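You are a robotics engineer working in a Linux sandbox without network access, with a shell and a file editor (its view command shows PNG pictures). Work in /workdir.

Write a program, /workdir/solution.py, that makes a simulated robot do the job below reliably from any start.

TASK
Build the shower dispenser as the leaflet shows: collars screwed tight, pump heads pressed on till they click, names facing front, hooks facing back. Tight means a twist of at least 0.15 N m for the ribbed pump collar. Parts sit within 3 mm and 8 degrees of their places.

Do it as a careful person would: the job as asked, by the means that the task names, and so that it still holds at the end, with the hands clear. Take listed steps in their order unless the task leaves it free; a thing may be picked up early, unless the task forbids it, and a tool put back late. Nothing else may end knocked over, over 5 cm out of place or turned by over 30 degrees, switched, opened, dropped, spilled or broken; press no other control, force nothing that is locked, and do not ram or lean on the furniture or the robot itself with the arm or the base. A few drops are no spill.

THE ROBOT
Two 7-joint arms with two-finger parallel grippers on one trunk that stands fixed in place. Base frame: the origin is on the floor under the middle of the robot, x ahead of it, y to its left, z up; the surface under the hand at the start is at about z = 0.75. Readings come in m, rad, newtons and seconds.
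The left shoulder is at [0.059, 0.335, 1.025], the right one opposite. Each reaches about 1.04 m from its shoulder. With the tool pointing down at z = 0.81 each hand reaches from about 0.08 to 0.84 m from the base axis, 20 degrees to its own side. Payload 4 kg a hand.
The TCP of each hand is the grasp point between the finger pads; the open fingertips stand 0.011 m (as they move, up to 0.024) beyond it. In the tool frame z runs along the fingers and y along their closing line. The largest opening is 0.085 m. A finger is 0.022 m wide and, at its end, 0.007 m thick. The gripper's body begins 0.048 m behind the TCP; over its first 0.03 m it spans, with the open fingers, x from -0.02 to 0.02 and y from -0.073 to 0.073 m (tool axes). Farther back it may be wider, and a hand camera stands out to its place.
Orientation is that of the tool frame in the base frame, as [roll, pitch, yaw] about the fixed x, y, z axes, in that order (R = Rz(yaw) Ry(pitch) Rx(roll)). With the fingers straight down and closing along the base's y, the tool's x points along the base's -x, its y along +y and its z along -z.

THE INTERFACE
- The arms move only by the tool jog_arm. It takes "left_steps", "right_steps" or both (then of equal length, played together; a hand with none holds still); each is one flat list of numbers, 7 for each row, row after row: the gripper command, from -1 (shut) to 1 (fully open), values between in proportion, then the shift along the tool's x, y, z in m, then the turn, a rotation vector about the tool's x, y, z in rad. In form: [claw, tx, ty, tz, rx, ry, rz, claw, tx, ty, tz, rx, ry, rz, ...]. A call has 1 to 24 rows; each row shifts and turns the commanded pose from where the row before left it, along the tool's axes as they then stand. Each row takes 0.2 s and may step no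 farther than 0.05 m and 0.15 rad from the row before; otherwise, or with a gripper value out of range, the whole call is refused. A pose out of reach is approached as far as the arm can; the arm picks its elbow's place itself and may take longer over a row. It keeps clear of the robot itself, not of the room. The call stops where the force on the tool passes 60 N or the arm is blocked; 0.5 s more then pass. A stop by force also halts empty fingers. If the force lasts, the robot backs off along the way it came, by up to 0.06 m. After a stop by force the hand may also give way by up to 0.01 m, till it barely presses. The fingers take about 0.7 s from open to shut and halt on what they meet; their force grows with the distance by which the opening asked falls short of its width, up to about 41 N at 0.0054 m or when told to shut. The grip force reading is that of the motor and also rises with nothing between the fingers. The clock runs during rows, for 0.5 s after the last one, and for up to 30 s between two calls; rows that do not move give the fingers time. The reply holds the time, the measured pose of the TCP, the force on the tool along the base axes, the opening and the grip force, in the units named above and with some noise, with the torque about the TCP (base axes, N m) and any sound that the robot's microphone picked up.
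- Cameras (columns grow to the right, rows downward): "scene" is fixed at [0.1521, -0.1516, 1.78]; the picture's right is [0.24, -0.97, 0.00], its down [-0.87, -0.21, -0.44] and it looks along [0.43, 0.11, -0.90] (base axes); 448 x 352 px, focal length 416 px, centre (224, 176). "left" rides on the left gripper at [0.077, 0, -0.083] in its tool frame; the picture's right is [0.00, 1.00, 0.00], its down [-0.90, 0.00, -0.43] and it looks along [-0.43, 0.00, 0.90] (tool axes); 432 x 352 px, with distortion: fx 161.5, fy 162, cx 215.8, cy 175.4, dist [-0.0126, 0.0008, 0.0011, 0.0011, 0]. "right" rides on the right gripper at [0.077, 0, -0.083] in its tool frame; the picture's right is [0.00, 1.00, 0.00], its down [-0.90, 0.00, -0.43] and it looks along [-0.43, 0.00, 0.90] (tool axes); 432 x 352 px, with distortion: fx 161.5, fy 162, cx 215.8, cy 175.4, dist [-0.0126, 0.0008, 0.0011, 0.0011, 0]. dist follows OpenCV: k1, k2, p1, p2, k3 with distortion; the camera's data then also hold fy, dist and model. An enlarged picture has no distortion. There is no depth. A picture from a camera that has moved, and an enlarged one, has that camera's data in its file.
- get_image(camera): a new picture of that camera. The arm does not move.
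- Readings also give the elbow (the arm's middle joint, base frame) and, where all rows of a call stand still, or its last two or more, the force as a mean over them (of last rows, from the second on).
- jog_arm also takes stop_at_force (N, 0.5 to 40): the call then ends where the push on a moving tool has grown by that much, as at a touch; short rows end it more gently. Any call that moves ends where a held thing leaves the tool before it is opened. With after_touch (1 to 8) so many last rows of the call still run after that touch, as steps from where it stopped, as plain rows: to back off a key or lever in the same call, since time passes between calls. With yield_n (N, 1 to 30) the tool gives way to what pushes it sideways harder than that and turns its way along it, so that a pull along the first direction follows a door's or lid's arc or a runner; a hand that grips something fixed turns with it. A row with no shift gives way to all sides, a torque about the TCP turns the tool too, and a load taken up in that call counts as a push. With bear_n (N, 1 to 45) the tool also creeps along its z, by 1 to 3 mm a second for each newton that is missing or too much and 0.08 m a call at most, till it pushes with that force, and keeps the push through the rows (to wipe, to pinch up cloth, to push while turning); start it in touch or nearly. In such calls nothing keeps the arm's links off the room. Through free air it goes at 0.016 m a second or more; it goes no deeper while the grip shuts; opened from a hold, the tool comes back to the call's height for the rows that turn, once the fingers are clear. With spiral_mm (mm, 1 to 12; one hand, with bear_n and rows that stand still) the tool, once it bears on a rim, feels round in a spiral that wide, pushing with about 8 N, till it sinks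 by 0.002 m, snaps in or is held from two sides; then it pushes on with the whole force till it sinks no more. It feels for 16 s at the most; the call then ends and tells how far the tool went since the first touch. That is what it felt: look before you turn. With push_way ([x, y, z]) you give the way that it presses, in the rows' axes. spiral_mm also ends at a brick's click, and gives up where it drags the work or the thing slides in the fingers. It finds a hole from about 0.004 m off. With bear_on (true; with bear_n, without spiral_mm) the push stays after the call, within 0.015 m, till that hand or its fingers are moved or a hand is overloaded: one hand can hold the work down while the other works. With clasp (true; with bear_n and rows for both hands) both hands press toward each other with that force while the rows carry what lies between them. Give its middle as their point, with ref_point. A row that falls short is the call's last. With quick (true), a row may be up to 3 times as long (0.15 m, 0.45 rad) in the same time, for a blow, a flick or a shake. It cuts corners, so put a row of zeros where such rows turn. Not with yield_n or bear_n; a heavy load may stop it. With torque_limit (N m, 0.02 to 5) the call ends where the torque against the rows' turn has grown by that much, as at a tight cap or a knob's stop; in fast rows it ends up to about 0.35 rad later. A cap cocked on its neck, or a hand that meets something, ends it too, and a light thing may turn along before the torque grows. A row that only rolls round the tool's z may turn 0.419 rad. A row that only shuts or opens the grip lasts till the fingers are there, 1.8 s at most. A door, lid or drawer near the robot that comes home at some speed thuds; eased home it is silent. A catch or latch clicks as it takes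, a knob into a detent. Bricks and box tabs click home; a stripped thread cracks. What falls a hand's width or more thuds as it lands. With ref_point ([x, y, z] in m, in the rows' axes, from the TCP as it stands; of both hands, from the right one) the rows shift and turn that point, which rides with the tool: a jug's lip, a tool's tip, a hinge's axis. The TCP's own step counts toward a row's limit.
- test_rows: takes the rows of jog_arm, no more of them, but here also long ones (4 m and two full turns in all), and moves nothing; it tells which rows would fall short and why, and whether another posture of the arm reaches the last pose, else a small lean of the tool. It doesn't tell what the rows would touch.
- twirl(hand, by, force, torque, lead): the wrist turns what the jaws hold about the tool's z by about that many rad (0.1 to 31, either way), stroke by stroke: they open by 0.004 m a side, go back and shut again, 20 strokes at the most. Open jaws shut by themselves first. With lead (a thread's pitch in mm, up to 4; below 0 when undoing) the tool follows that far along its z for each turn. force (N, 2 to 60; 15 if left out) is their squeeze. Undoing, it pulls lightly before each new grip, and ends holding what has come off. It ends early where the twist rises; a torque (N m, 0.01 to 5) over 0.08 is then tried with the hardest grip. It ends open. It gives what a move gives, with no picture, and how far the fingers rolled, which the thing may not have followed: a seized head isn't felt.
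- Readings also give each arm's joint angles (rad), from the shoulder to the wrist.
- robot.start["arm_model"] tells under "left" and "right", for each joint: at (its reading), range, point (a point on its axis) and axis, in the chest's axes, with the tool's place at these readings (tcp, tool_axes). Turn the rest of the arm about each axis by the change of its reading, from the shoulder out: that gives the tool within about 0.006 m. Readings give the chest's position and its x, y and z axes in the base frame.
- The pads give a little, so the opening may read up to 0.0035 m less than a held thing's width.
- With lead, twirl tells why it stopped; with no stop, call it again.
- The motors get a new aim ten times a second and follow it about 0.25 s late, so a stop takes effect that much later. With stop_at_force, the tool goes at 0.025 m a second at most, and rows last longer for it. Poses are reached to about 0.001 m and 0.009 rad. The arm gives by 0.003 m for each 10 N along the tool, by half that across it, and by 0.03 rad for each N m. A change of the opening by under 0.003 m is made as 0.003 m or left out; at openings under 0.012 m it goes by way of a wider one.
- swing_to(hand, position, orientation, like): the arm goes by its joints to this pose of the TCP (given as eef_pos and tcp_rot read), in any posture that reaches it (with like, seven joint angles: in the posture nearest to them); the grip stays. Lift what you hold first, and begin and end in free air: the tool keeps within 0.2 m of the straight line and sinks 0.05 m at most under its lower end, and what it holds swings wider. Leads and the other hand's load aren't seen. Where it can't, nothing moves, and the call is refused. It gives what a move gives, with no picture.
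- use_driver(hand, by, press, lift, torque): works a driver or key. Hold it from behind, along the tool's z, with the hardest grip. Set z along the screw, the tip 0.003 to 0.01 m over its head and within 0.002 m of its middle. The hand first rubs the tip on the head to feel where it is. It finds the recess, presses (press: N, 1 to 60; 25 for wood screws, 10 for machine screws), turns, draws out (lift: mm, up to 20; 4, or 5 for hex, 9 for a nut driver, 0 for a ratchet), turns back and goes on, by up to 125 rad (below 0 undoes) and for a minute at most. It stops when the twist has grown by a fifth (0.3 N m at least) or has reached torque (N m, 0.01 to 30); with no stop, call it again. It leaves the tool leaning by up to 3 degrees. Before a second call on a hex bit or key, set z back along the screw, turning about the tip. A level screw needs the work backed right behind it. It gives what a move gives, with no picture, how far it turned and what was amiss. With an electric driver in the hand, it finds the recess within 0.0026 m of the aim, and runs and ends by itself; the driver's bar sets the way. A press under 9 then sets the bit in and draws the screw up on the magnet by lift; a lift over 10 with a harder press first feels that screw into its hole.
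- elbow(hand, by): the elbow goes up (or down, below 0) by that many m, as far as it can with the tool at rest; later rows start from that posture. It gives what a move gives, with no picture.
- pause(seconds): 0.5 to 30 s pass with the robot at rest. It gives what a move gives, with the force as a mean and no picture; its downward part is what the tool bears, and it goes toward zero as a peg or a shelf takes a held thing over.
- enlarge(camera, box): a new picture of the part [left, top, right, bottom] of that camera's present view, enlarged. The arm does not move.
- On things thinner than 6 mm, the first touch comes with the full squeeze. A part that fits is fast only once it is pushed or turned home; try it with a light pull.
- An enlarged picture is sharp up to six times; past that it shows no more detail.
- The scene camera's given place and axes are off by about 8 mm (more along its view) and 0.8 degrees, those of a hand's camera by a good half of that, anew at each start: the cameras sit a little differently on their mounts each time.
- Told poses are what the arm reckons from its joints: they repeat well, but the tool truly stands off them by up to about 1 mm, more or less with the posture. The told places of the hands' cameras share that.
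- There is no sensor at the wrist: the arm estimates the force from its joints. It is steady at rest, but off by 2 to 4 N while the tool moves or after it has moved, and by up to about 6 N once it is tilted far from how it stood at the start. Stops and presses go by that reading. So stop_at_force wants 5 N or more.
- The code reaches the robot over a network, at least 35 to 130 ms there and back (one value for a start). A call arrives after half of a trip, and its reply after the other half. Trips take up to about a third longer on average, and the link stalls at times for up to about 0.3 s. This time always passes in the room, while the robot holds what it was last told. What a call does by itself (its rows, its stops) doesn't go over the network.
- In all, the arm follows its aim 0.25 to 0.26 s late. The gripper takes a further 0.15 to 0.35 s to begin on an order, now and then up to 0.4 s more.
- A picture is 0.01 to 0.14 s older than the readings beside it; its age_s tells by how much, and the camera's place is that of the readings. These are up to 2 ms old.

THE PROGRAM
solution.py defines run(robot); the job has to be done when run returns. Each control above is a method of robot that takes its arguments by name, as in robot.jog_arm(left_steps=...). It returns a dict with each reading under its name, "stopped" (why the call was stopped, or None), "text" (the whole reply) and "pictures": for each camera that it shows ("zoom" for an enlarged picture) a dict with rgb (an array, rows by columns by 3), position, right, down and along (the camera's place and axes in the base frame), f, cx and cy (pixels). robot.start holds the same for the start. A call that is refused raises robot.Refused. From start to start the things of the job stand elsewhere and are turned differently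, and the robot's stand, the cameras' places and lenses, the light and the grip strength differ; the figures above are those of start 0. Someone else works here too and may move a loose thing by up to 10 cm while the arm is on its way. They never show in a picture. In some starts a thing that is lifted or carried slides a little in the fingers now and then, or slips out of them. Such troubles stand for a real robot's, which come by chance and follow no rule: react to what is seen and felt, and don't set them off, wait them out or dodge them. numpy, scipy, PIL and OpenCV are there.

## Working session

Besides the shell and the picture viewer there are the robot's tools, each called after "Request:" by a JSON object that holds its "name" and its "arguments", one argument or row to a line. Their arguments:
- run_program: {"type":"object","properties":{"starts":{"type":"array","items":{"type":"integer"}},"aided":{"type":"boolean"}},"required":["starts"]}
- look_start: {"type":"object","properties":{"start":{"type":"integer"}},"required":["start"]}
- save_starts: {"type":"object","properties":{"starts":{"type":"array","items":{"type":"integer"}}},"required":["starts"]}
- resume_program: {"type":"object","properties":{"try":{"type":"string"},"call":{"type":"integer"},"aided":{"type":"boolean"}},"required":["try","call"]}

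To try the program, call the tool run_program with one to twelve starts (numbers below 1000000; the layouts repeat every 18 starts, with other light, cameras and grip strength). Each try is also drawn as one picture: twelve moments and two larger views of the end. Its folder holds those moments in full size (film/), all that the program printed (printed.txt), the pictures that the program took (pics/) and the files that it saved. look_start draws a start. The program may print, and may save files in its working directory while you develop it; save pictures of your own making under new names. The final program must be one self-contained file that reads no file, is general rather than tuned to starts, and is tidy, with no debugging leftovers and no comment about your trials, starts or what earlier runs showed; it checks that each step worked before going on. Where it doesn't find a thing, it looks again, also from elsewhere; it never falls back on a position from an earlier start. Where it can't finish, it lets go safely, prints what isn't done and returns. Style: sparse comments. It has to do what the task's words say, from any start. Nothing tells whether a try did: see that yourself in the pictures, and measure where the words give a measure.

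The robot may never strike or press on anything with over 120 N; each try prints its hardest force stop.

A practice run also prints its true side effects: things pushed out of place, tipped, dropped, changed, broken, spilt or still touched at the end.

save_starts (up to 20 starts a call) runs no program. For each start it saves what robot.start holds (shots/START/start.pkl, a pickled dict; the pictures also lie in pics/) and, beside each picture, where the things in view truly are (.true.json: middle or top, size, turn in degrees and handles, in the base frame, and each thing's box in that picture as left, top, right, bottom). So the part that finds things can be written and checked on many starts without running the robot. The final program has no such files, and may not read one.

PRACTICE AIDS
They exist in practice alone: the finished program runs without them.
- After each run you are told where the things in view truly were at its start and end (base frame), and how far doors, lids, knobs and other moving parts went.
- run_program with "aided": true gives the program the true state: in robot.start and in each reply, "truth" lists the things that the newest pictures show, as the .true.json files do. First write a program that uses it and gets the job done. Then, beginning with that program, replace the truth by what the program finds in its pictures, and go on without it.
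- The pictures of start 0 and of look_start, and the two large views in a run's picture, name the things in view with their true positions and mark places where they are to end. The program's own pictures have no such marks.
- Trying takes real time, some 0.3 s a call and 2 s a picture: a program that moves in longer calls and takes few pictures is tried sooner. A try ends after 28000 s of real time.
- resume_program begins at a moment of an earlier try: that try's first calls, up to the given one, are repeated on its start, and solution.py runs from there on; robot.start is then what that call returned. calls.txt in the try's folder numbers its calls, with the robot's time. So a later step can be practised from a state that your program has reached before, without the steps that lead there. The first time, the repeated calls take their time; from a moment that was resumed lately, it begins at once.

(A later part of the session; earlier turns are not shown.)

```bash
cd /workdir; cat src/d_hand.py
```

```text
class Link:
    """The robot and its newest readings."""

    def __init__(self, robot):
        self.robot, self.readings, self.heard = robot, robot.start, ""

    def do(self, control, **arguments):
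        self.readings = getattr(self.robot, control)(**arguments)
        self.heard += str(self.readings.get("heard", ""))
        return self.readings


class Hand:
    CAMERA = frame([0.077, 0, -0.083], np.array([[0, -0.903, -0.430], [1, 0, 0], [0, -0.430, 0.903]]))
    WRIST = 0.3095  # from the tool back to the wrist
    FOLDED, REACH = 0.24, 0.734  # from the shoulder to the wrist

    def __init__(self, link, name):
        self.link, self.name, self.side = link, name, 1 if name == "left" else -1
        self.shoulder, self.mount = np.array([0.06, 0.33 * self.side, 1.025]), np.zeros(6)
        self.aim, self.claw = self.pose, 1.0
        self.base = None  # the base's pose as this hand's camera and arm have it
        self.part = self.hold = None  # what it holds, and that part's pose in the tool frame
        self.width = self.gripped = 0.0  # the part's width, and the opening that it was taken with

    def reading(self, key):
        return self.link.readings[f"{self.name}_{key}"]

    @property
    def pose(self):
        axes = Rotation.from_euler("xyz", self.reading("tcp_rot")).as_matrix()
        return frame(self.reading("eef_pos"), axes)

    @property
    def opening(self):
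        return self.reading("opening")

    @property
    def load(self):
        return self.pose @ self.hold

    @property
    def knows_hold(self):
        return self.part.quality > 0.33

    def attitude(self, pose):
        """The tool's lean from straight down, and its yaw counted within the wrist's range."""
        lean = swing(-Z, pose[:3, 2])
        return turn_vector(lean), self.side * 2.35 + wrap(heading(lean.T @ pose[:3, :3] @ DOWN) - self.side * 2.35)

    def least_yaw(self, place):
        """How far the hand must be turned outward at a place for its last joint to stay in range."""
        x, y, _ = place - self.shoulder
        return np.arctan2(self.side * y, x) - 0.24

    def within_reach(self, pose, spare=0.0):
        """The pose, moved on its level if it is too far from the shoulder or too near."""
        arm = pose[:3, 3] - self.WRIST * pose[:3, 2] - self.shoulder
        far, farthest = np.hypot(*arm[:2]), np.sqrt(max(0, (self.REACH - spare) ** 2 - arm[2] ** 2))
        return shifted(pose, arm * [1, 1, 0] * (np.clip(far, self.FOLDED + spare, farthest) / far - 1))

    def suits(self, pose):
        """Whether the arm and the wrist can take up the pose."""
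        lean, yaw = self.attitude(pose)
        outward, above = unit((pose[:3, 3] - self.shoulder) * [1, 1, 0]), shifted(pose, 0.06 * Z)
        ahead, aside = pose[:3, 2] @ outward, self.side * pose[:3, 2] @ np.cross(Z, outward)
        least = self.least_yaw(pose[:3, 3])
        low, high = least + max(0, -1.1 * aside - 0.1), min(least, 0) + 5.3 - max(0, 1.2 * (ahead + aside) - 0.2)
        return (low < self.side * yaw < high and np.linalg.norm(lean) < 58 * DEG and ahead > -0.38
                and np.array_equal(self.within_reach(above, 0.01), above))

    def easy(self, place):
        return downward(place, self.side * max(0, self.least_yaw(place) + 0.3))

    def send(self, poses, **options):
        """Plays the poses as rows. True if the arm was stopped on the way."""
        for first in range(0, len(poses), 24):
            batch, rows, start = poses[first:first + 24], [], self.aim
            for pose in batch:
                step = inverse(self.aim) @ pose
                rows += [self.claw, *step[:3, 3], *turn_vector(step[:3, :3])]
                self.aim = pose
            stopped = self.link.do("jog_arm", **{f"{self.name}_steps": [float(v) for v in rows]}, **options)["stopped"]
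            if stopped and self.part and "left the tool" in stopped:
                self.aim = self.pose
                self.lose()
            if stopped:
                way = unit(self.aim[:3, 3] - start[:3, 3])
                on_line = shifted(start, way * (way @ (self.pose[:3, 3] - start[:3, 3])))
                self.aim = on_line if self.near(on_line) else self.pose
                return True
        return False

    def near(self, pose, slack=1.0):
        off = inverse(self.pose) @ pose
        return (np.linalg.norm(off[:3, 3]) < 1.8 * MM * slack
                and np.linalg.norm(turn_vector(off[:3, :3])) < 0.016 * slack)

    def path(self, targets, step):
        poses, start = [], self.aim
        lean, yaw = self.attitude(start)
        wrist = self.side * (2.5 - self.reading("joint angles")[6])
        yaw = wrist + wrap(yaw - wrist)
        for target in targets:
            new_lean, new_yaw = self.attitude(target)
            way = target[:3, 3] - start[:3, 3]
            angle = np.linalg.norm(new_lean - lean) + abs(new_yaw - yaw)
            n = int(max(1, np.ceil(np.linalg.norm(way) / step), np.ceil(angle / 0.135)))
            for t in np.arange(1, n + 1) / n:
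                axes = turn(lean + t * (new_lean - lean)) @ turn(Z * (yaw + t * (new_yaw - yaw))) @ DOWN
                poses.append(frame(start[:3, 3] + t * way, axes))
            start, lean, yaw = target, new_lean, new_yaw
        return poses

    def go(self, *targets, step=0.04):
        """Moves through free air to the last target and comes to rest there."""
        targets = [self.within_reach(target) for target in targets]
        for _ in range(4):
            if self.send(self.path(targets, step) + [targets[-1]] * 2):
                raise Lost(f"the {self.name} arm met something")
            if not self.near(self.aim):
                self.send([self.aim] * 4)
            if self.near(self.aim):
                return
            self.aim, targets = self.pose, targets[-1:]
        if not self.near(targets[-1], 3):
            raise Lost(f"the {self.name} arm can't reach its place")

    def unwind(self):
        """If the wrist has turned over, goes up and back to the posture that the arm began in."""
        angles = self.reading("joint angles")
        if angles[5] < -0.5 or abs(angles[4]) > 2.9:
            self.send(self.path([shifted(self.aim, Z * max(0, 1.08 - self.aim[2, 3]))], 0.03))
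            self.link.do("swing_to", hand=self.name, position=[0.46, 0.25 * self.side, 1.1],
                         orientation=[HALF, 0, HALF], like=self.link.robot.start[f"{self.name}_joint angles"])
            self.aim = self.pose

    def trim(self, point, place, ways=(1, 1, 0)):
        """Brings a point fixed to the tool to a place. The arm ignores steps much under a millimetre."""
        for tolerance in (0.5 * MM, 1.1 * MM):
            error = (place - apply(self.pose, point)) * ways
            if np.linalg.norm(error) > tolerance:
                self.send([shifted(self.aim, error)] * 2)

    def bump(self, by, force=6, step=2 * MM):
        """Moves till the force rises. True if it did."""
        return self.send(self.path([shifted(self.aim, by)], step), stop_at_force=force)

    def feel(self, by, force=6, step=2 * MM):
        """Moves till a touch that is felt twice in one place, as the force reading may also jump in free air."""
        goal, last = self.aim[:3, 3] + by, np.zeros(3)
        for _ in range(5):
            if not self.bump(goal - self.aim[:3, 3], force, step):
                return False
            if np.linalg.norm(self.pose[:3, 3] - last) < 0.8 * MM:
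                break
            last = self.pose[:3, 3]
        return True

    def push(self, way, force):
        """Presses straight down. A load bends the arm outward, so past the way to go the aim leans back."""
        there = shifted(self.aim, -way * Z)
        outward = unit((there[:3, 3] - self.shoulder) * [1, 1, 0])
        poses = self.path([there, shifted(there, -0.032 * (Z + 0.15 * outward))], 3 * MM)
        self.send(poses, **({"stop_at_force": force} if force <= 40 else {}))

    def grip(self, opening):
        self.claw = float(np.clip(opening / 0.0425 - 1, -1, 1))
        self.send([self.aim])

    def take(self, soft=False):
        """Shuts the fingers on something of the expected width, afresh if it squashes and isn't meant to."""
        for _ in range(5):
            self.grip(0)
            self.gripped = self.opening
            if (0.3 * self.width if soft else self.width - 3.5 * MM) < self.gripped < self.width + 3.5 * MM:
                return True
            self.grip(self.width + 12 * MM)
            if not 0.5 * self.width < self.gripped < self.width:
                break
        return False

    def lose(self):
        part, self.part = self.part, None
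        raise Slipped(f"the {part} has slipped out")

    def check_grip(self):
        if self.opening < 0.6 * self.gripped:
            self.lose()

    def check_hold(self, axis=Z):
        if not self.knows_hold or angle_between(self.load[:3, 2], axis) > 10 * DEG:
            raise Lost(f"the {self.part} has shifted in the fingers")

    def let_go(self):
        self.part = None
        self.grip(self.width + 9 * MM)

    def sight_pads(self):
        """Corrects the camera's mount sideways by where the shut pads appear."""
        view = self.look(apply(self.pose, PADS.cloud))
        view.fingers = Shape()
        pose = fit(PADS, view.tool, [view], [0.5 * MM, 2 * MM, 0.5 * MM, 0, 0, 0], view.tool[:3, :3], 2 * MM)
        if support(PADS, pose, [view]) > 0.4:
            self.mount[0] -= (inverse(view.tool) @ pose)[1, 3]

    def look(self, points, border=8 * MM):
        """An enlarged picture that takes in the points."""
        points = np.reshape(points, (-1, 3))
        camera = self.pose @ self.CAMERA @ frame(self.mount[:3], turn(self.mount[3:]))
        local = apply(inverse(camera), points)
        depth = np.maximum(local[:, 2:], 0.02)
        size, f = np.array([432, 352]), 161.5
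        low = np.clip(((local[:, :2] - border) / depth).min(0) * f + size / 2, 0, size)
        high = np.clip(((local[:, :2] + border) / depth).max(0) * f + size / 2, 0, size)
        half = size * np.clip(((high - low) / size).max(), 1 / 6, 0.9) / 2
        middle = np.clip((low + high) / 2, half, size - half)
        box = [int(round(v)) for v in (*(middle - half), *(middle + half))]
        picture = self.link.robot.enlarge(camera=self.name, box=box)["pictures"]["zoom"]
        return View(picture, self.mount, self.pose, self.opening)
```

```bash
cd /workdir; sed -n 1,400p src/e_job.py
```

```text
THREAD = 2.55 * WHOLE  # how far a collar turns before it meets its seat
STEPS = ([(kind, column) for kind in (PLATES, BOTTLES, SEALS) for column in (-1, 0, 1)]
         + [(kind, column) for kind in (PUMPS, COLLARS, HEADS) for column in (1, 0, -1)] + [(HOOKS, 1), (HOOKS, -1)])


def corners(centre, half):
    return np.asarray(centre) + np.array(list(itertools.product((-1, 1), repeat=3))) * half


def spun(pose, angle):
    return pose @ frame(axes=turn(Z * angle))


def alike(pose, other):
    off = inverse(pose) @ other
    return np.linalg.norm(off[:3, 3]) < 0.015 and np.linalg.norm(turn_vector(off[:3, :3])) < 35 * DEG


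def gap_between(shape, pose, other, at):
    relative = inverse(pose) @ at
    return min(shape.gap(apply(relative, other.cloud)).min(), other.gap(apply(inverse(relative), shape.cloud)).min())


class Job:
    def __init__(self, robot):
        self.link = Link(robot)
        self.left, self.right = Hand(self.link, "left"), Hand(self.link, "right")
        self.steps, self.order, self.site = list(STEPS), None, None
        self.parts = []
        self.vacant = []  # (kind, pose) for each emptied holder
        self.misses = []  # parts that weren't where they had been seen
        self.blocked = []  # poses that a hand couldn't get to

    def hand_for(self, kind):
        return self.left if kind in (PLATES, BOTTLES, SEALS) else self.right

    def colour_for(self, kind, column):
        return self.order[1 - column] if kind in (PLATES, BOTTLES) else None

    def loose(self, kind, colour):
        return [p for p in self.parts if p.kind is kind and p.colour == colour and not p.seated]

    def bottles_near(self, part):
        return [p for p in self.parts if p.kind is BOTTLES and p is not part and not p.seated
                and np.linalg.norm(p.middle - part.middle) < 0.15]

    def fitted(self, kind, column):
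        return next((p for p in self.parts if p.seated and p.kind is kind and p.column == column), None)

    # Getting about

    def level(self, hand):
        return hand.base[2, 3] - BASE_HEIGHT

    def obstacles(self, hand, *but):
        holders = [(kind.stored.holder, shifted(pose, -kind.stored.height * Z)) for kind, pose in self.vacant]
        return ([(p.kind.shape, p.pose) for p in self.parts if p not in but] + holders
                + [(BASE, hand.base), (SHEET, self.site @ SHEET_IN_BASE)])

    def clearance(self, hand, shape, pose, *but):
        """The room round a shape, up to 30 mm."""
        cloud = apply(pose, shape.cloud)
        near = [(other, at) for other, at in self.obstacles(hand, *but)
                if cdist(cloud, apply(at, other.middle[None])).min() < other.radius + 0.04]
        return min([0.03] + [gap_between(shape, pose, *thing) for thing in near])

    def skyline(self, hand):
        """A function that tells how high things stand within 25 mm of given points."""
        def cells(points):
            return tuple(np.clip((points[:, :2] + (0, 1)) / (5 * MM), 0, 399).astype(int).T)

        things = np.vstack([apply(at, shape.cloud) for shape, at in self.obstacles(hand)])
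        heights = np.full((400, 400), self.level(hand) + (0 if hand.part else 0.134))
        np.maximum.at(heights, cells(things), things[:, 2])
        heights = cv2.dilate(heights, cv2.getStructuringElement(cv2.MORPH_ELLIPSE, (11, 11)))
        return lambda points: heights[cells(points)]

    def travel(self, hand, target):
        """Across, over whatever stands near the way. A load goes low, beside things and away from the table's edge."""
        hand.unwind()
        start, middle, level, skyline = hand.aim, hand.base[0, 3], self.level(hand), self.skyline(hand)
        load = apply(hand.hold, hand.part.kind.shape.cloud) if hand.part else np.zeros((1, 3))
        points, step = np.vstack([gripper(hand.opening).cloud, load]), 0.025 if hand.part else 0.04
        turning = np.linalg.norm(turn_vector(start[:3, :3].T @ target[:3, :3])) > 0.6
        lanes = [np.minimum((start[0, 3], target[0, 3]), middle + 0.14 if turning else np.inf)]
        if hand.part:
            lanes += [(middle + x, middle + x) for x in np.arange(-0.1, 0.13, 0.02)]
        routes = []
        for first, second in lanes:
            bends = [frame([x, pose[1, 3], start[2, 3]], pose[:3, :3])
                     for x, pose in ((first, start), (second, target), (target[0, 3], target))]
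            poses = [start] + hand.path(bends, step)
            needs = [(skyline(apply(pose, points)) - points @ pose[2, :3]).max() + 0.018 for pose in poses]
            heights = np.maximum.accumulate(needs + [-1])[1:].clip(min(start[2, 3], target[2, 3]))
            poses = [shifted(pose, (height - pose[2, 3]) * Z) for pose, height in zip(poses, heights)]
            loads = [apply(pose, load) for pose in poses]
            risk = sum(1 + (at[:, 2].min() - level) / 0.04 + 2 * (skyline(at).max() > level + 5 * MM)
                       + 3 * (at[:, 0].mean() - (at[:, 2].max() - level) < middle - 0.17) for at in loads)
            routes.append((risk, poses))
        poses = min(routes, key=lambda route: route[0])[1]
        hand.go(*(hand.within_reach(pose, 8 * MM) for pose in (*poses, target)), step=1.2 * step)

    def park(self, hand):
        self.travel(hand, hand.easy(self.site[:3, 3] + [-0.06, hand.side * 0.33, 0.22]))

    # Finding the base, the order and the parts

    def find_base(self, hand):
        """Gives both hands a rough pose of the base."""
        level = 0.76
        for attempt in range(4):
            view = hand.look(corners([0.56, hand.pose[1, 3] - hand.side * 0.2, level], [0.15, 0.32, 0]))
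            guesses = candidates(BASE, Rest(34), level, [view], (0.36, -0.4), (0.76, 0.4), grid=5 * MM,
                                 yaws=np.arange(-30, 31, 3) * DEG, tile=0.2)
            quality, pose = best_of([(0, None)] + [base_near(guess, view) for _, guess in guesses[:6]])
            if quality > 0.7:
                self.site = self.left.base = self.right.base = frame(pose[:3, 3], turn(Z * heading(pose)))
                return
            hand.go(downward([0.5 + 0.05 * attempt, hand.side * (0.2 - 0.05 * attempt), 1.05]))
        raise Trouble("the base isn't found")

    def calibrate(self, hand):
        """Finds the base and the camera's mount together, from round the base and a touch on its top."""
        views, seen, yaw, hand.mount[:] = [], [], heading(hand.base), 0
        for place, twist in (((0.02, 0, 0.12), HALF), ((0.02, 0, 0.12), QUARTER), ((0.02, 0, 0.12), 0),
                             ((0.07, -0.06, 0.07), 0), ((0.07, 0.06, 0.07), 0)):
            target = downward(apply(hand.base, place), yaw + hand.side * twist)
            hand.go(hand.within_reach(target, 0.015)) if twist < HALF else self.travel(hand, target)
            view = hand.look(apply(hand.base, BASE.cloud), 15 * MM)
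            quality, pose = base_near(hand.base, view)
            if quality < 0.7:
                raise Lost("the base isn't where it was")
            views.append(view)
            seen.append(apply(inverse(view.camera) @ pose, BASE.cloud[::10]))

        def misfit(x):
            wanted = apply(frame(x[6:9], turn(Z * x[9])), BASE.cloud[::10])
            gaps = [apply(v.told @ frame(x[:3], turn(x[3:6])), p) - wanted for v, p in zip(views, seen)]
            return np.r_[np.ravel(gaps) / MM, x[:3] / (4 * MM), x[3:6] / 0.01]

        x = least_squares(misfit, np.r_[hand.mount, hand.base[:3, 3], yaw], x_scale=MM).x
        hand.mount[:], hand.base = x[:6], frame(x[6:9], turn(Z * x[9]))
        hand.grip(0)
        hand.go(*(downward(apply(hand.base, [-0.012, 0.11 * hand.side, z]), yaw) for z in (0.075, 0.055)))
        if not hand.feel(-0.055 * Z, 5):
            raise Lost("the base isn't felt")
        rise = hand.pose[2, 3] - finger_reach(0) + 0.2 * MM - hand.base[2, 3]
        hand.go(shifted(hand.aim, 0.06 * Z))
        hand.mount[:3] += rise * views[0].told[2, :3]
        hand.base = fit(BASE, shifted(hand.base, rise * Z), views, [2 * MM, 2 * MM, 0, 0, 0, 0.01], reach=2 * MM,
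                        mount_spread=[2 * MM] * 3 + [0.01] * 3)
        if support(BASE, hand.base, views) < 0.7:
            raise Lost("the pictures of the base don't agree")
        hand.sight_pads()

    def take_bearings(self, hand):
        for _ in range(3):
            try:
                self.calibrate(hand)
            except Lost as lost:
                print(f"Looking again, as {lost}.")
                hand.aim = hand.pose
                hand.grip(0.085)
                self.park(hand)
                self.find_base(hand)
                continue
            self.site = hand.base
            for other in (self.left, self.right):
                if not other.mount.any() or np.linalg.norm((other.base - hand.base)[:3, 3]) > 5 * MM:
                    other.base = hand.base
            return
        raise Trouble(f"the {hand.name} camera can't be calibrated")

    def base_in_view(self, hand, span):
        """The quality and the pose of the base in a new picture, sought within the span of where it was."""
        def others(pose):
            return [(hand.part.kind.shape, hand.load)] + [(p.kind.shape, pose @ p.in_base)
                                                          for p in self.parts if p.seated]

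        def judged(pose):
            pose = fit(BASE, pose, [view], [2 * MM, 2 * MM, 0, 0, 0, 0.02], others=others(pose))
            return support(BASE, pose, [view], others=others(pose)), pose

        view = hand.look(apply(hand.base, BASE.cloud), span - 15 * MM)
        best = judged(hand.base)
        if best[0] < 0.5:
            shifts, poses = square_grid(span, 2 * MM), [spun(hand.base, a * DEG) for a in range(-20, 21)]
            scores = match(BASE, poses, shifts, [view], 1.5 * MM, others=others(hand.base), points_used=150)
            i, k = np.unravel_index(scores.argmax(), scores.shape)
            moved = judged(shifted(poses[i], shifts[k]))
            if moved[0] > best[0] + 0.07:
                return moved
        return best

    def check_base(self, hand):
        """The base stands loose, so it is looked at before each part goes on. True if it is about where it was."""
        quality, pose = self.base_in_view(hand, 0.03)
        near = quality > 0.38
        if not near:
            hand.go(hand.within_reach(shifted(hand.aim, 0.07 * Z), 8 * MM))
            quality, pose = self.base_in_view(hand, 0.12)
            if quality < 0.38:
                raise Lost("the base isn't seen")
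        move = pose @ inverse(hand.base)
        near &= np.linalg.norm(apply(pose, BASE.cloud) - apply(hand.base, BASE.cloud), axis=1).max() < 10 * MM
        self.left.base, self.right.base = move @ self.left.base, move @ self.right.base
        for part in self.parts:
            if part.seated:
                part.pose = hand.base @ part.in_base
        return near

    def read_leaflet(self, hand):
        """The colours from left to right, by the largest drawing that shows the three side by side."""
        for aside, height in ((-0.06, 0.15), (0.04, 0.18), (-0.14, 0.2)):
            lean = turn(Z * heading(hand.base)) @ turn(-0.5 * Y) @ DOWN
            self.travel(hand, frame(apply(hand.base, [0.06, aside, height]), lean))
            view = hand.look(apply(hand.base, corners([0.21, 0, 0], [0.03, 0.22, 0.04])))
            blobs = []
            for colour in COLOURS:
                mask = np.uint8(view.tint(colour, 0.65 * COLOURS[colour][2]))
                _, _, stats, centres = cv2.connectedComponentsWithStats(mask)
                blobs.append([(colour, c, max(s[2:4])) for s, c in zip(stats[1:], centres[1:]) if s[4] > 30])
            rows = []
            for three in itertools.product(*blobs):
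                names, centres, sizes = zip(*sorted(three, key=lambda blob: -blob[1][0]))
                size, (first, second) = np.mean(sizes), np.diff(centres, axis=0)
                if (np.ptp(sizes) < 0.3 * size and np.linalg.norm(first - second) < 0.3 * size
                        and size < -first[0] < 2 * size and abs(first[1]) < 0.5 * size):
                    rows.append((size, names))
            if rows:
                return max(rows)[1]
        raise Trouble("the leaflet can't be read")

    def side_of(self, hand, inner):
        """The corners of the hand's stretch of the table, from `inner` beside the base's middle outward."""
        ends = self.site[:2, 3] + [[-0.19, hand.side * inner], [0.27, hand.side * 0.57]]
        return ends.min(0), ends.max(0)

    def overview(self, hand, low, high, height):
        """Pictures from above that show each place between two corners from several sides."""
        views, level, (inner, outer) = [], self.level(hand), self.side_of(hand, -0.1)
        count = np.maximum(2, np.round((high - low) / 0.15)).astype(int)
        for i, k in itertools.product(*map(range, count)):
            x, y = low + (high - low) * (np.array([i, count[1] - 1 - k if i % 2 else k]) + 0.5) / count
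            place = np.clip([x + 0.03, y], inner, outer - [0.11, 0])
            self.travel(hand, hand.easy(np.r_[place, level + height]))
            if hand.claw < 1:
                hand.grip(0.085)
            views.append(hand.look(corners([x, y, level], [0.13, 0.16, 0]), 0))
        return views

    def needed(self, kind, colour):
        return sum(k is kind and self.colour_for(k, column) == colour for k, column in self.steps)

    def times_missed(self, part):
        return sum(p.kind is part.kind and np.linalg.norm(p.middle - part.middle) < 0.01 for p in self.misses)

    def doubt(self, hand, part):
        """The straight edges of the base, the mat and the table can pass for a part."""
        foot = apply(inverse(hand.base), part.pose[None, :3, 3])
        if part.rest.holder:
            unlikely = BASE.gap(foot)[0] < 0.01 or not -0.125 < foot[0, 0] < 0.16
        else:
            unlikely = part.kind is HOOKS and abs(part.pose[1, 2]) > 0.95 and not -0.14 < foot[0, 0] < 0.16
        return 0.2 * unlikely + 0.1 * self.times_missed(part)

    def survey(self, hand, low, high, height=0.2, lost=None):
        """Checks the hand's loose parts between two corners and seeks the missing. A `lost` kind may lie anyhow."""
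        views, level = self.overview(hand, low, high, height), self.level(hand)
        kinds = [k for k in (BOTTLES, PLATES, SEALS, PUMPS, HOOKS, COLLARS, HEADS) if self.hand_for(k) is hand]
        for part in [p for p in self.parts if p.kind in kinds and not p.seated]:
            if (abs(part.middle[:2] - (low + high) / 2) < (high - low) / 2 - 0.02).all():
                again = refined(part.kind, part.rest, level, part.pose, views, part.colour,
                                others=self.obstacles(hand, part))
                part.pose, part.quality = again.pose, again.quality
                if part.quality < (0.48 if part.kind is lost else 0.33):
                    self.parts.remove(part)
        for kind, colour in itertools.product(kinds, (*self.order, None)):
            count = self.needed(kind, colour) - len(self.loose(kind, colour))
            if count > 0:
                found = spot(kind, level, views, low, high, colour, self.obstacles(hand), kind is lost)
                for part in found:
                    part.quality -= self.doubt(hand, part)
                self.parts += [p for p in sorted(found, key=lambda p: -p.quality)[:count] if p.quality > 0.35]

    def search(self, hand, kind, colour, place, height):
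        """Looks round the place, and then over the hand's whole side, till no part of that sort is missing."""
        for low, high in ((place[:2] - 0.14, place[:2] + 0.14), self.side_of(hand, -0.16)):
            self.survey(hand, low, high, height, kind)
            if sum(p.quality > 0.48 for p in self.loose(kind, colour)) >= self.needed(kind, colour):
                return

    # Picking up and setting down

    def grasp_for(self, hand, part, pose, slant, *but):
        """The room round the best grasp of about that slant on the part in that pose, and the grasp."""
        kind, options = part.kind, []
        grasps = [grasp for grasp in kind.grasps if abs(grasp.slant - slant) <= 10]
        if slant == PINCH and kind is not BOTTLES and not part.rest.holder:
            grasps = pinches(kind.shape, pose, self.level(hand))
        wish = QUARTER if kind is BOTTLES else max(0, hand.least_yaw(pose[:3, 3]) + 0.2)
        for grasp in grasps:
            tool, shape = pose @ grasp.pose, gripper(grasp.width + 12 * MM, 50)
            if (hand.suits(tool) and lowest(shape, tool) > lowest(kind.shape, pose) - 0.5 * MM
                    and not any(alike(tool, other) for other in self.blocked)):
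                room = self.clearance(hand, shape, tool, part, *but)
                awkward = abs(hand.side * hand.attitude(tool)[1] - wish) - 3 * tool[2, 0]
                options.append((min(room, 6 * MM) - awkward * MM, room, grasp))
        return best_of(options)[1:] if options else (-1, None)

    def miss(self, part, why):
        self.parts.remove(part)
        self.misses.append(part)
        raise Lost(f"the {part} {why}")

    def look_closely(self, hand, part, must_see=True):
        level, shifts = self.level(hand), square_grid(9 * MM, MM)
        floor, bottles = level + part.rest.hidden, [(BOTTLE, p.pose) for p in self.bottles_near(part)]
        view = hand.look(part.cloud[part.cloud[:, 2] > floor], 12 * MM)
        scores = match(part.kind.shape, [part.pose], shifts, [view], 0.6 * MM, floor, bottles, 150)
        tries = [refined(part.kind, part.rest, level, shifted(part.pose, shift), [view], part.colour, others=bottles)
                 for shift in (*(3 * MM * way for way in (0 * X, X, -X, Y, -Y)), shifts[scores.argmax()])]
        best = max(tries, key=lambda again: again.quality)
        if best.quality > 0.5 - 0.06 * self.times_missed(part):
            part.pose, part.quality = best.pose, best.quality
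        elif must_see:
            self.miss(part, "isn't where it was")

    def look_from_above(self, hand, part):
        self.travel(hand, hand.easy(part.middle + 0.12 * Z))
        self.look_closely(hand, part)

    def look_in_hand(self, hand, also=()):
        """Finds how the held part sits in the fingers now. Returns the picture."""
        hand.check_grip()
        cloud = apply(hand.load, hand.part.kind.shape.cloud)
        view = hand.look(np.vstack([cloud, cloud - 6 * MM * Z, np.reshape(also, (-1, 3))]))
        if hand.opening > 0.7 * hand.width:
            hand.hold, hand.part.quality = held_pose(hand.part.kind, hand.hold, view)
        return view

    def pick(self, hand, part, slant=0):
        if slant:
            self.look_from_above(hand, part)
        kind, grasp = part.kind, self.grasp_for(hand, part, part.pose, slant)[1]
        if not grasp:
            self.miss(part, "can't be got at")
        tool, hand.width = part.pose @ grasp.pose, grasp.width
        back = (tool[2, 3] - part.cloud[:, 2].max() - 0.04) / tool[2, 2] * -tool[:3, 2]
        hand.grip(grasp.width + 12 * MM)
        self.travel(hand, shifted(tool, back))
        self.look_closely(hand, part, must_see=not slant)
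        tool = part.pose @ grasp.pose
        hand.go(shifted(tool, back - 8 * MM * unit(back)))
        if not hand.feel((tool - hand.aim)[:3, 3], step=5 * MM):
            hand.trim(np.zeros(3), tool[:3, 3], (1, 1, 0.6))
        blocked = np.linalg.norm((hand.pose - tool)[:3, 3]) > (8 if kind is BOTTLES else 3) * MM
        if blocked or not hand.take(soft=slant == PINCH or kind is SEALS and not part.rest.holder):
            self.blocked += [tool] * int(blocked and self.times_missed(part) > 0)
            hand.go(shifted(hand.aim, back))
            self.miss(part, "isn't gripped")
        self.parts.remove(part)
        hand.part, hand.hold = part, inverse(hand.pose) @ part.pose
        hand.hold[1, 3] -= apply(hand.hold, grasp.pose[:3, 3])[1]
        way = Z
        if part.rest.holder:
            way = part.pose[:3, 2]
            foot = [*apply(part.pose, Z * part.rest.hidden / 2)[:2], self.level(hand) + part.rest.height]
            self.vacant.append((kind, frame(foot, turn(Z * heading(part.pose)))))
        lift = 0.04 if kind is PLATES and part.rest.holder else max(0.012, part.rest.hidden + 0.008)
        hand.go(shifted(hand.aim, lift * way), step=8 * MM)
        view = self.look_in_hand(hand)
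        if not slant:
            hand.check_hold(part.pose[:3, 2])
        if kind is PLATES:
            side, letters = lettering(hand.load, view)
            if (side > 0) == (letters is not None):
                hand.hold = spun(hand.hold, HALF)

    def places_for(self, hand, rest, away_from):
        """Poses in which the held part could be left to rest that way."""
        kind = hand.part.kind
        twists = np.arange(0, WHOLE, kind.period or 15 * DEG)
        if rest.holder:
            holders = [pose for owner, pose in self.vacant if owner is kind]
            if kind in (PLATES, HOOKS):
                holders, twists = [*holders, self.seat_for(hand, *self.steps[0])], (0, HALF)
            return [spun(pose, twist) for pose in holders for twist in twists]
        attitude = min((rest.axes @ turn(Z * twist) for twist in twists),
                       key=lambda axes: (axes @ hand.hold[:3, :3].T)[2, 2])
        turns = [turn(Z * yaw) @ attitude for yaw in np.arange(0, WHOLE, 30 * DEG)]
        poses = []
        for x, y in itertools.product(np.arange(-0.11, 0.13, 0.045), np.arange(0.36, -0.01, -0.045)):
            place = self.site[:3, 3] * [1, 1, 0] + [x, hand.side * y, self.level(hand) + rest.height]
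            in_the_way = away_from and (y < 0.2 or np.linalg.norm((place - away_from.middle)[:2]) < 0.12)
            if not in_the_way and self.clearance(hand, SEAL, frame(place)) > 0.02:
                poses += [frame(place - axes @ kind.shape.middle * [1, 1, 0], axes) for axes in turns]
        return poses
```

```bash
cd /workdir; sed -n 400,780p src/e_job.py
```

```text
        return poses

    def free_place(self, hand, away_from):
        """A pose and a rest for the held part from which it can be taken again, as near upright as the hold allows."""
        part, kind, shape = hand.part, hand.part.kind, gripper(hand.width + 12 * MM)
        upright = kind.standing or (kind.stored if hand.knows_hold else Rest(0))
        lying = [(rest, slant) for slant in (40, 90) for rest in kind.lying]
        wish = hand.load[:2, 3] if hand.knows_hold else self.site[:2, 3] + [0.05, hand.side * 0.2]
        for rest, slant in ((upright, 0), *lying, (kind.upturned, 140)):
            options = []
            for pose in self.places_for(hand, rest, away_from) if rest else ():
                tool = pose @ inverse(hand.hold)
                fall = self.level(hand) - lowest(shape, tool)
                if fall < 0.012 and hand.suits(tool):
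                    room = self.clearance(hand, shape, shifted(tool, max(0, fall) * Z))
                    if not rest.holder:
                        room = min(room, self.clearance(hand, kind.shape, pose) - 5 * MM)
                    far = np.linalg.norm(pose[:2, 3] - wish)
                    options.append((room + 0.02 * tool[0, 2] - max(0, fall) - 0.03 * far, room, pose))
            for _, room, pose in sorted(options, key=lambda option: -option[0]):
                if room > 2 * MM and self.grasp_for(hand, part, pose, slant)[0] > 3 * MM:
                    return pose, rest
        raise Trouble(f"there is no room to put the {part} down")

    def put_down(self, hand, away_from=None):
        part, (pose, rest) = hand.part, self.free_place(hand, away_from)
        depth = part.kind.entry if rest.holder else 0
        self.travel(hand, shifted(pose @ inverse(hand.hold), (depth + 0.03) * Z))
        self.look_in_hand(hand)
        tool, margin = pose @ inverse(hand.hold), 6 * MM if hand.knows_hold else 0.03
        hand.go(shifted(tool, (max(depth, self.level(hand) - lowest(gripper(hand.opening), tool)) + margin) * Z))
        if rest.holder:
            self.lower_in(hand, pose)
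            self.vacant = [(kind, at) for kind, at in self.vacant if not np.allclose(at[:3, 3], pose[:3, 3])]
            pose = pose @ frame(axes=rest.axes)
        else:
            hand.feel(-(margin + 0.014) * Z, 5, 1.5 * MM)
        part.pose, part.rest = shifted(pose, (hand.load - pose)[:3, 3] * [1, 1, 0]), rest
        self.parts.append(part)
        hand.let_go()
        hand.go(hand.aim @ frame(-0.07 * Z), step=0.015)

    def find_top(self, hand, plate):
        """The letters lie in a plate's upper half. One that lies on them has most likely fallen forward."""
        self.look_from_above(hand, plate)
        letters = lettering(plate.pose, hand.look(plate.cloud))[1]
        upside_down = plate.pose[0, 2] > 0 if letters is None else letters < PLATE.middle[2]
        if upside_down:
            plate.pose = plate.pose @ frame(2 * PLATE.middle, turn(X * HALF))

    def drag(self, hand, part):
        """Draws a part that lies too close to something into the open, under the shut fingertips."""
        def room(way):
            gaps = [self.clearance(hand, part.kind.shape, shifted(part.pose, share * way), part) for share in (0.3, 1)]
            return sum(gaps) - 0.1 * abs(part.middle[0] + way[0] - hand.base[0, 3] - 0.02)

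        way = max((0.04 * turn(Z * a * DEG)[:, 0] for a in range(0, 360, 20)), key=room)
        heights, shape, options = part.cloud[:, 2], gripper(0), []
        top = np.r_[part.cloud[heights > heights.max() - 2 * MM, :2].mean(0), heights.max()]
        for lean, yaw in itertools.product((0, 0.3, 0.6), np.arange(0, WHOLE, 30 * DEG)):
            axes = turn(lean * np.cross(Z, unit(way))) @ turn(Z * yaw) @ DOWN
            points = shape.cloud @ axes.T
            tool = frame(top - points[points[:, 2] < points[:, 2].min() + MM].mean(0), axes)
            if hand.suits(tool):
                gap = min(self.clearance(hand, shape, shifted(tool, share * way), part) for share in (0, 1))
                options.append((min(gap, 6 * MM) - MM * (lean + 0.2 * abs(hand.attitude(tool)[1])), gap, tool))
        _, gap, tool = best_of(options) if options else (0, 0, None)
        if gap > 0:
            hand.grip(0)
            self.travel(hand, shifted(tool, 0.015 * Z))
            if hand.feel(-0.025 * Z, 5):
                hand.send(hand.path([shifted(hand.aim, way)], 3 * MM), bear_n=6)
            hand.aim = hand.pose
            hand.go(shifted(hand.aim, 0.05 * Z))

    def moves_for(self, hand, part):
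        """Parts to move, each with a slant to take it at, so that this one can be taken from its top."""
        for slant in SLANTS:
            room = self.grasp_for(hand, part, part.pose, slant)[0]
            yield room, part, slant
            for bottle in self.bottles_near(part):
                if self.grasp_for(hand, part, part.pose, slant, bottle)[0] > room + MM:
                    yield from ((self.grasp_for(hand, bottle, bottle.pose, s)[0], bottle, s) for s in SLANTS)

    def make_ready(self, hand, part):
        """Stands the part up, or makes room round it, till it can be taken from its top."""
        if part.kind is PLATES and abs(part.pose[2, 2]) < 0.5:
            self.find_top(hand, part)
        for _ in range(5):
            passes = zip((2 * MM, -2 * MM), itertools.tee(self.moves_for(hand, part)))
            move = next((move for least, moves in passes for room, *move in moves if room > least), None)
            if move == [part, 0]:
                return
            if not move:
                break
            self.pick(hand, *move)
            self.put_down(hand, None if move[0] is part else part)
        if not part.rest.holder:
            self.drag(hand, part)
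        self.miss(part, "can't be got at")

    # Fitting

    def seat_for(self, hand, kind, column):
        seat = hand.base @ frame(kind.seat + Y * column * (113 if kind is HOOKS else PITCH) * MM)
        if kind in GOES_ON:
            below = self.fitted(GOES_ON[kind][0], column)
            seat[:2, 3] = apply(below.pose, Z * below.kind.top)[:2]
        return seat

    def tool_over(self, hand, seat, height):
        """The tool's pose that holds its part so high over the point of entry, turned as suits the wrist."""
        kind = hand.part.kind
        wish = hand.side * QUARTER if kind is BOTTLES else 0
        poses = [spun(seat, twist) @ inverse(hand.hold) for twist in np.arange(0, WHOLE, kind.period or DEG)]
        return shifted(min(poses, key=lambda pose: abs(hand.attitude(pose)[1] - wish)), (kind.entry + height) * Z)

    def aim_at(self, hand, column):
        """Carries the held part over its seat and looks at it and at what it goes on. Returns the seat."""
        kind = hand.part.kind
        aside = 14 * MM * hand.side * Y * (kind is HEADS)  # else the spout hides the pump's stem
        for _ in range(2):
            self.travel(hand, shifted(self.tool_over(hand, self.seat_for(hand, kind, column), 0.028), aside))
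            if self.check_base(hand):
                break
        if kind not in GOES_ON:
            self.look_in_hand(hand)
            hand.check_hold()
            return self.seat_for(hand, kind, column)
        below = self.fitted(GOES_ON[kind][0], column)
        shape, floor = below.kind.shape, below.pose[2, 3] + GOES_ON[kind][1]
        view = self.look_in_hand(hand, below.cloud[below.cloud[:, 2] > floor])
        hand.check_hold()
        load, shifts = [(kind.shape, hand.load)], square_grid(4 * MM, 0.5 * MM)
        scores = match(shape, [below.pose], shifts, [view], 0.3 * MM, floor, load, 150)
        least = 0.3
        for shift, reach in ((0 * X, 2 * MM), (shifts[scores.argmax()], MM)):
            pose = fit(shape, shifted(hand.base @ below.in_base, shift), [view], [MM, MM, 0, 0, 0, 0], reach=reach,
                       floor=floor, others=load)
            quality = support(shape, pose, [view], floor, load)
            if quality > least:
                least, below.pose = quality + 0.04, pose
        below.in_base = inverse(hand.base) @ below.pose
        return self.seat_for(hand, kind, column)

    def height_over(self, hand, seat):
        return hand.load[2, 3] - seat[2, 3]

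    def lower_in(self, hand, seat):
        """Lowers the held part till it is past every rim, trying round about where it meets one."""
        kind, rings = hand.part.kind, [(0, 1), (0.8, 6), (1.6, 10), (2.4, 14)]
        offsets = [r * MM * turn(Z * WHOLE * (k + i / 2) / n)[:, 0] for i, (r, n) in enumerate(rings) for k in range(n)]
        for count, offset in enumerate(offsets):
            hand.trim(hand.hold[:3, 3], seat[:3, 3] + offset)
            hand.bump(-Z * (self.height_over(hand, seat) + 4 * MM))
            if self.height_over(hand, seat) < kind.inside:
                return
            hand.check_grip()
            if count % 6 == 0:
                self.look_in_hand(hand)
                if self.height_over(hand, seat) < kind.inside:
                    return
                hand.check_hold()
            hand.send([shifted(hand.aim, Z * max(2.5 * MM, kind.entry - self.height_over(hand, seat)))] * 3)
        raise Lost(f"the {hand.part} doesn't go in")

    def twist(self, hand, step, rows, torque):
        """Turns the held collar, bearing on it so that the base stays put. True if the torque stopped it."""
        hand.aim = hand.pose
        stopped = hand.send([spun(hand.aim, step * k) for k in range(rows)], bear_n=15, torque_limit=torque)
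        hand.aim = hand.pose
        return stopped

    def tighten(self, hand):
        """Turns on in small steps while the twist grows. Returns its reading, of which about 0.15 N m is friction."""
        torques = [0]
        for count in range(11):
            self.twist(hand, 0.025, 4, 0.8)
            torques.append(hand.reading("ft_torque")[2])
            if np.mean(torques[-2:]) > 0.52 or count >= 3 and max(torques[-2:]) < 0.22:
                break
        return np.mean(torques[-2:])

    def regrip(self, hand):
        """Turns the open hand back. It rises first, since bearing down leaves the arm's aim too low."""
        place = hand.pose
        hand.grip(hand.width + 10 * MM)
        hand.go(shifted(place, 0.015 * Z))
        hand.go(downward(place[:3, 3] + 0.015 * Z), downward(place[:3, 3]), step=5 * MM)
        if not hand.take():
            raise Trouble("the collar isn't gripped")

    def screw(self, hand, seat):
        turned = 0
        for _ in range(30):
            start = hand.reading("joint angles")[6]
            if start < -1.6:
                self.regrip(hand)
                continue
            stopped = self.twist(hand, 0.18, min(24, int((start + 2.1) / 0.18) + 1), 0.26)
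            torque = self.tighten(hand) if stopped else 0
            turned += start - hand.reading("joint angles")[6]
            tight = torque > (0.36 if turned > THREAD else 0.52)
            if tight and (turned > 9 or self.height_over(hand, seat) < 3 * MM):
                return
            if tight:  # it is cocked on its thread
                self.twist(hand, -0.18, 2 + int((2.5 - hand.reading("joint angles")[6]) / 0.18), 1.0)
                turned = 0
        raise Trouble("the collar doesn't get tight")

    def is_home(self, kind, height):
        return height < 2.2 * MM and (kind is not HEADS or "snap" in self.link.heard)

    def press(self, hand, part):
        """Feels the part's top with the shut fingertips and presses it home. Returns how far it stays proud."""
        kind = part.kind
        home = frame(apply(part.pose, Z * kind.top) + finger_reach(0) * Z, turn(Z * hand.attitude(hand.aim)[1]) @ DOWN)

        def gauge(above):
            hand.go(shifted(home, above * Z))
            hand.feel((home - hand.aim)[:3, 3] - 5 * MM * Z, step=3 * MM)
            return hand.pose[2, 3] - home[2, 3]

        hand.grip(0)
        proud = gauge(kind.entry + 0.012)
        for force in {PUMPS: (40, 50), HEADS: (40, 50)}.get(kind, (15,)):
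            if not -2 * MM < proud < kind.inside + 2 * MM:
                break
            if kind is PUMPS:  # the fingertips would slip off its stem
                hand.grip(hand.width + 12 * MM)
                hand.feel(-0.028 * Z)
                hand.grip(0)
            hand.push(max(0, proud), force)
            if kind is PUMPS:
                hand.let_go()
                hand.go(shifted(home, (max(0, proud) + 8 * MM) * Z))
                hand.grip(0)
            proud = gauge(max(0, proud) + 5 * MM)
            if self.is_home(kind, proud):
                break
        hand.go(shifted(home, (max(0, proud) + 0.02) * Z))
        return proud

    def inspect(self, hand, part):
        """Whether the part is seen in its seat."""
        kind, seat = part.kind, part.pose
        floor = seat[2, 3] + kind.hidden
        view = hand.look(part.cloud[part.cloud[:, 2] > floor])
        spread = [MM, MM, 0.2 * MM, 0.005, 0.02 if kind is HOOKS else 0.002, 0.03 if kind.period else 0]
        leans = [seat @ frame(axes=turn(Y * a * DEG)) for a in ((0, 1.5, 3) if kind is HOOKS else (0,))]
        poses = [fit(kind.shape, pose, [view], spread, floor=floor, pivot=seat[:3, 3]) for pose in leans]
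        part.quality, pose = best_of((support(kind.shape, pose, [view], floor), pose) for pose in poses)
        if part.quality < 0.45 or np.linalg.norm(pose[:3, 3] - seat[:3, 3]) > 2.5 * MM:
            return False
        part.pose, part.in_base = pose, inverse(hand.base) @ pose
        return True

    def leave_perched(self, hand, part, height):
        part.pose, part.in_base = shifted(part.pose, height * Z), None
        part.rest = Rest((part.pose[2, 3] - self.level(hand)) / MM, period=part.kind.period, play=5)

    def find_perched(self, hand, part):
        """Looks for a part that has fallen onto its seat, where it may hang askew."""
        found = perched(part.kind, part.pose, hand.look(np.vstack([part.cloud, part.cloud + 0.025 * Z])))
        part.pose, part.rest, part.quality, part.in_base = found.pose, found.rest, found.quality, None
        if part.quality < 0.45:
            self.miss(part, "has fallen off its seat")

    def put(self, hand, column):
        """Fits the held part and checks it. False if it is left loose over its seat, to be taken again."""
        part, kind = hand.part, hand.part.kind
        seat, fell, self.link.heard = self.seat_for(hand, kind, column), False, ""
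        try:
            seat = self.aim_at(hand, column)
            hand.go(self.tool_over(hand, seat, 6 * MM), step=0.012)
            self.lower_in(hand, seat)
        except Slipped:
            fell = True
            if np.linalg.norm((hand.load - seat)[:2, 3]) > 0.02:
                raise
        hand.part, part.pose, part.column, part.in_base = None, seat, column, inverse(hand.base) @ seat
        self.parts.append(part)
        if kind is COLLARS and not fell:
            self.screw(hand, seat)
        for force in () if fell else {PUMPS: (30, 40), HEADS: (30,), SEALS: (), COLLARS: ()}.get(kind, (14,)):
            if self.height_over(hand, seat) > 2 * MM:
                hand.push(0 if kind is HEADS else self.height_over(hand, seat), force)
        home = not fell and self.is_home(kind, self.height_over(hand, seat))
        hand.let_go()
        hand.go(shifted(hand.aim, Z * max(0, part.cloud[:, 2].max() + 0.045 - hand.aim[2, 3])), step=0.015)
        if fell and kind in (COLLARS, HEADS):
            self.find_perched(hand, part)
            return False
        if kind is COLLARS or home and kind is not SEALS and self.inspect(hand, part):
            return True
        proud = self.press(hand, part)
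        if proud < -2 * MM:
            self.miss(part, "isn't in its seat")
        if proud > 2.5 * MM and kind is PUMPS:
            raise Trouble("a pump is stuck above its seat")
        if proud > 2.5 * MM:
            self.leave_perched(hand, part, proud)
            return False
        self.inspect(hand, part)
        return True

    def free_hand(self, hand):
        hand.aim = hand.pose
        if hand.part:
            self.put_down(hand)
        elif hand.claw < 1:
            hand.let_go()

    def mount_part(self, hand, kind, column):
        colour, mishap = self.colour_for(kind, column), False
        for attempt in range(9):
            try:
                if mishap:
                    self.free_hand(hand)
                    self.search(hand, kind, colour, hand.pose[:3, 3], 0.19 + 0.015 * (attempt % 4))
                    mishap = False
                if not self.loose(kind, colour):
                    raise Lost(f"no {kind.name} is found")
                part = min(self.loose(kind, colour), key=lambda p: abs(p.middle[1] - hand.base[1, 3]))
                self.make_ready(hand, part)
                self.pick(hand, part)
                if self.put(hand, column):
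                    return
            except Lost as lost:
                if self.fitted(kind, column):
                    raise
                print(f"Looking again, as {lost}.")
                mishap = True
        raise Trouble(f"a {kind.name} can't be fitted")

    def build(self):
        left, right = self.left, self.right
        self.find_base(right)
        self.park(left)
        self.take_bearings(right)
        self.order = self.read_leaflet(right)
        self.survey(right, *self.side_of(right, 0.11))
        self.park(right)
        self.take_bearings(left)
        self.survey(left, *self.side_of(left, 0.11))
        hand = left
        while self.steps:
            kind, column = self.steps[0]
            if self.hand_for(kind) is not hand:
                self.park(hand)
                hand = self.hand_for(kind)
            self.mount_part(hand, kind, column)
            del self.steps[0]
        self.park(hand)

    def give_up(self):
        """Puts down what is held and draws the hands clear."""
        for hand in (self.left, self.right) if self.site is not None else ():
            try:
                self.free_hand(hand)
                self.park(hand)
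            except (Trouble, self.link.robot.Refused) as trouble:
                print(f"The {hand.name} hand isn't clear, as {trouble}.")


def run(robot):
    job = Job(robot)
    try:
        job.build()
    except (Trouble, robot.Refused) as trouble:
        places = {1: "left", 0: "middle", -1: "right"}
        print(f"Stopped, as {trouble}. Not done:",
              ", ".join(f"the {places[column]} {kind.name}" for kind, column in job.steps) or "clearing the hands")
        job.give_up()
```

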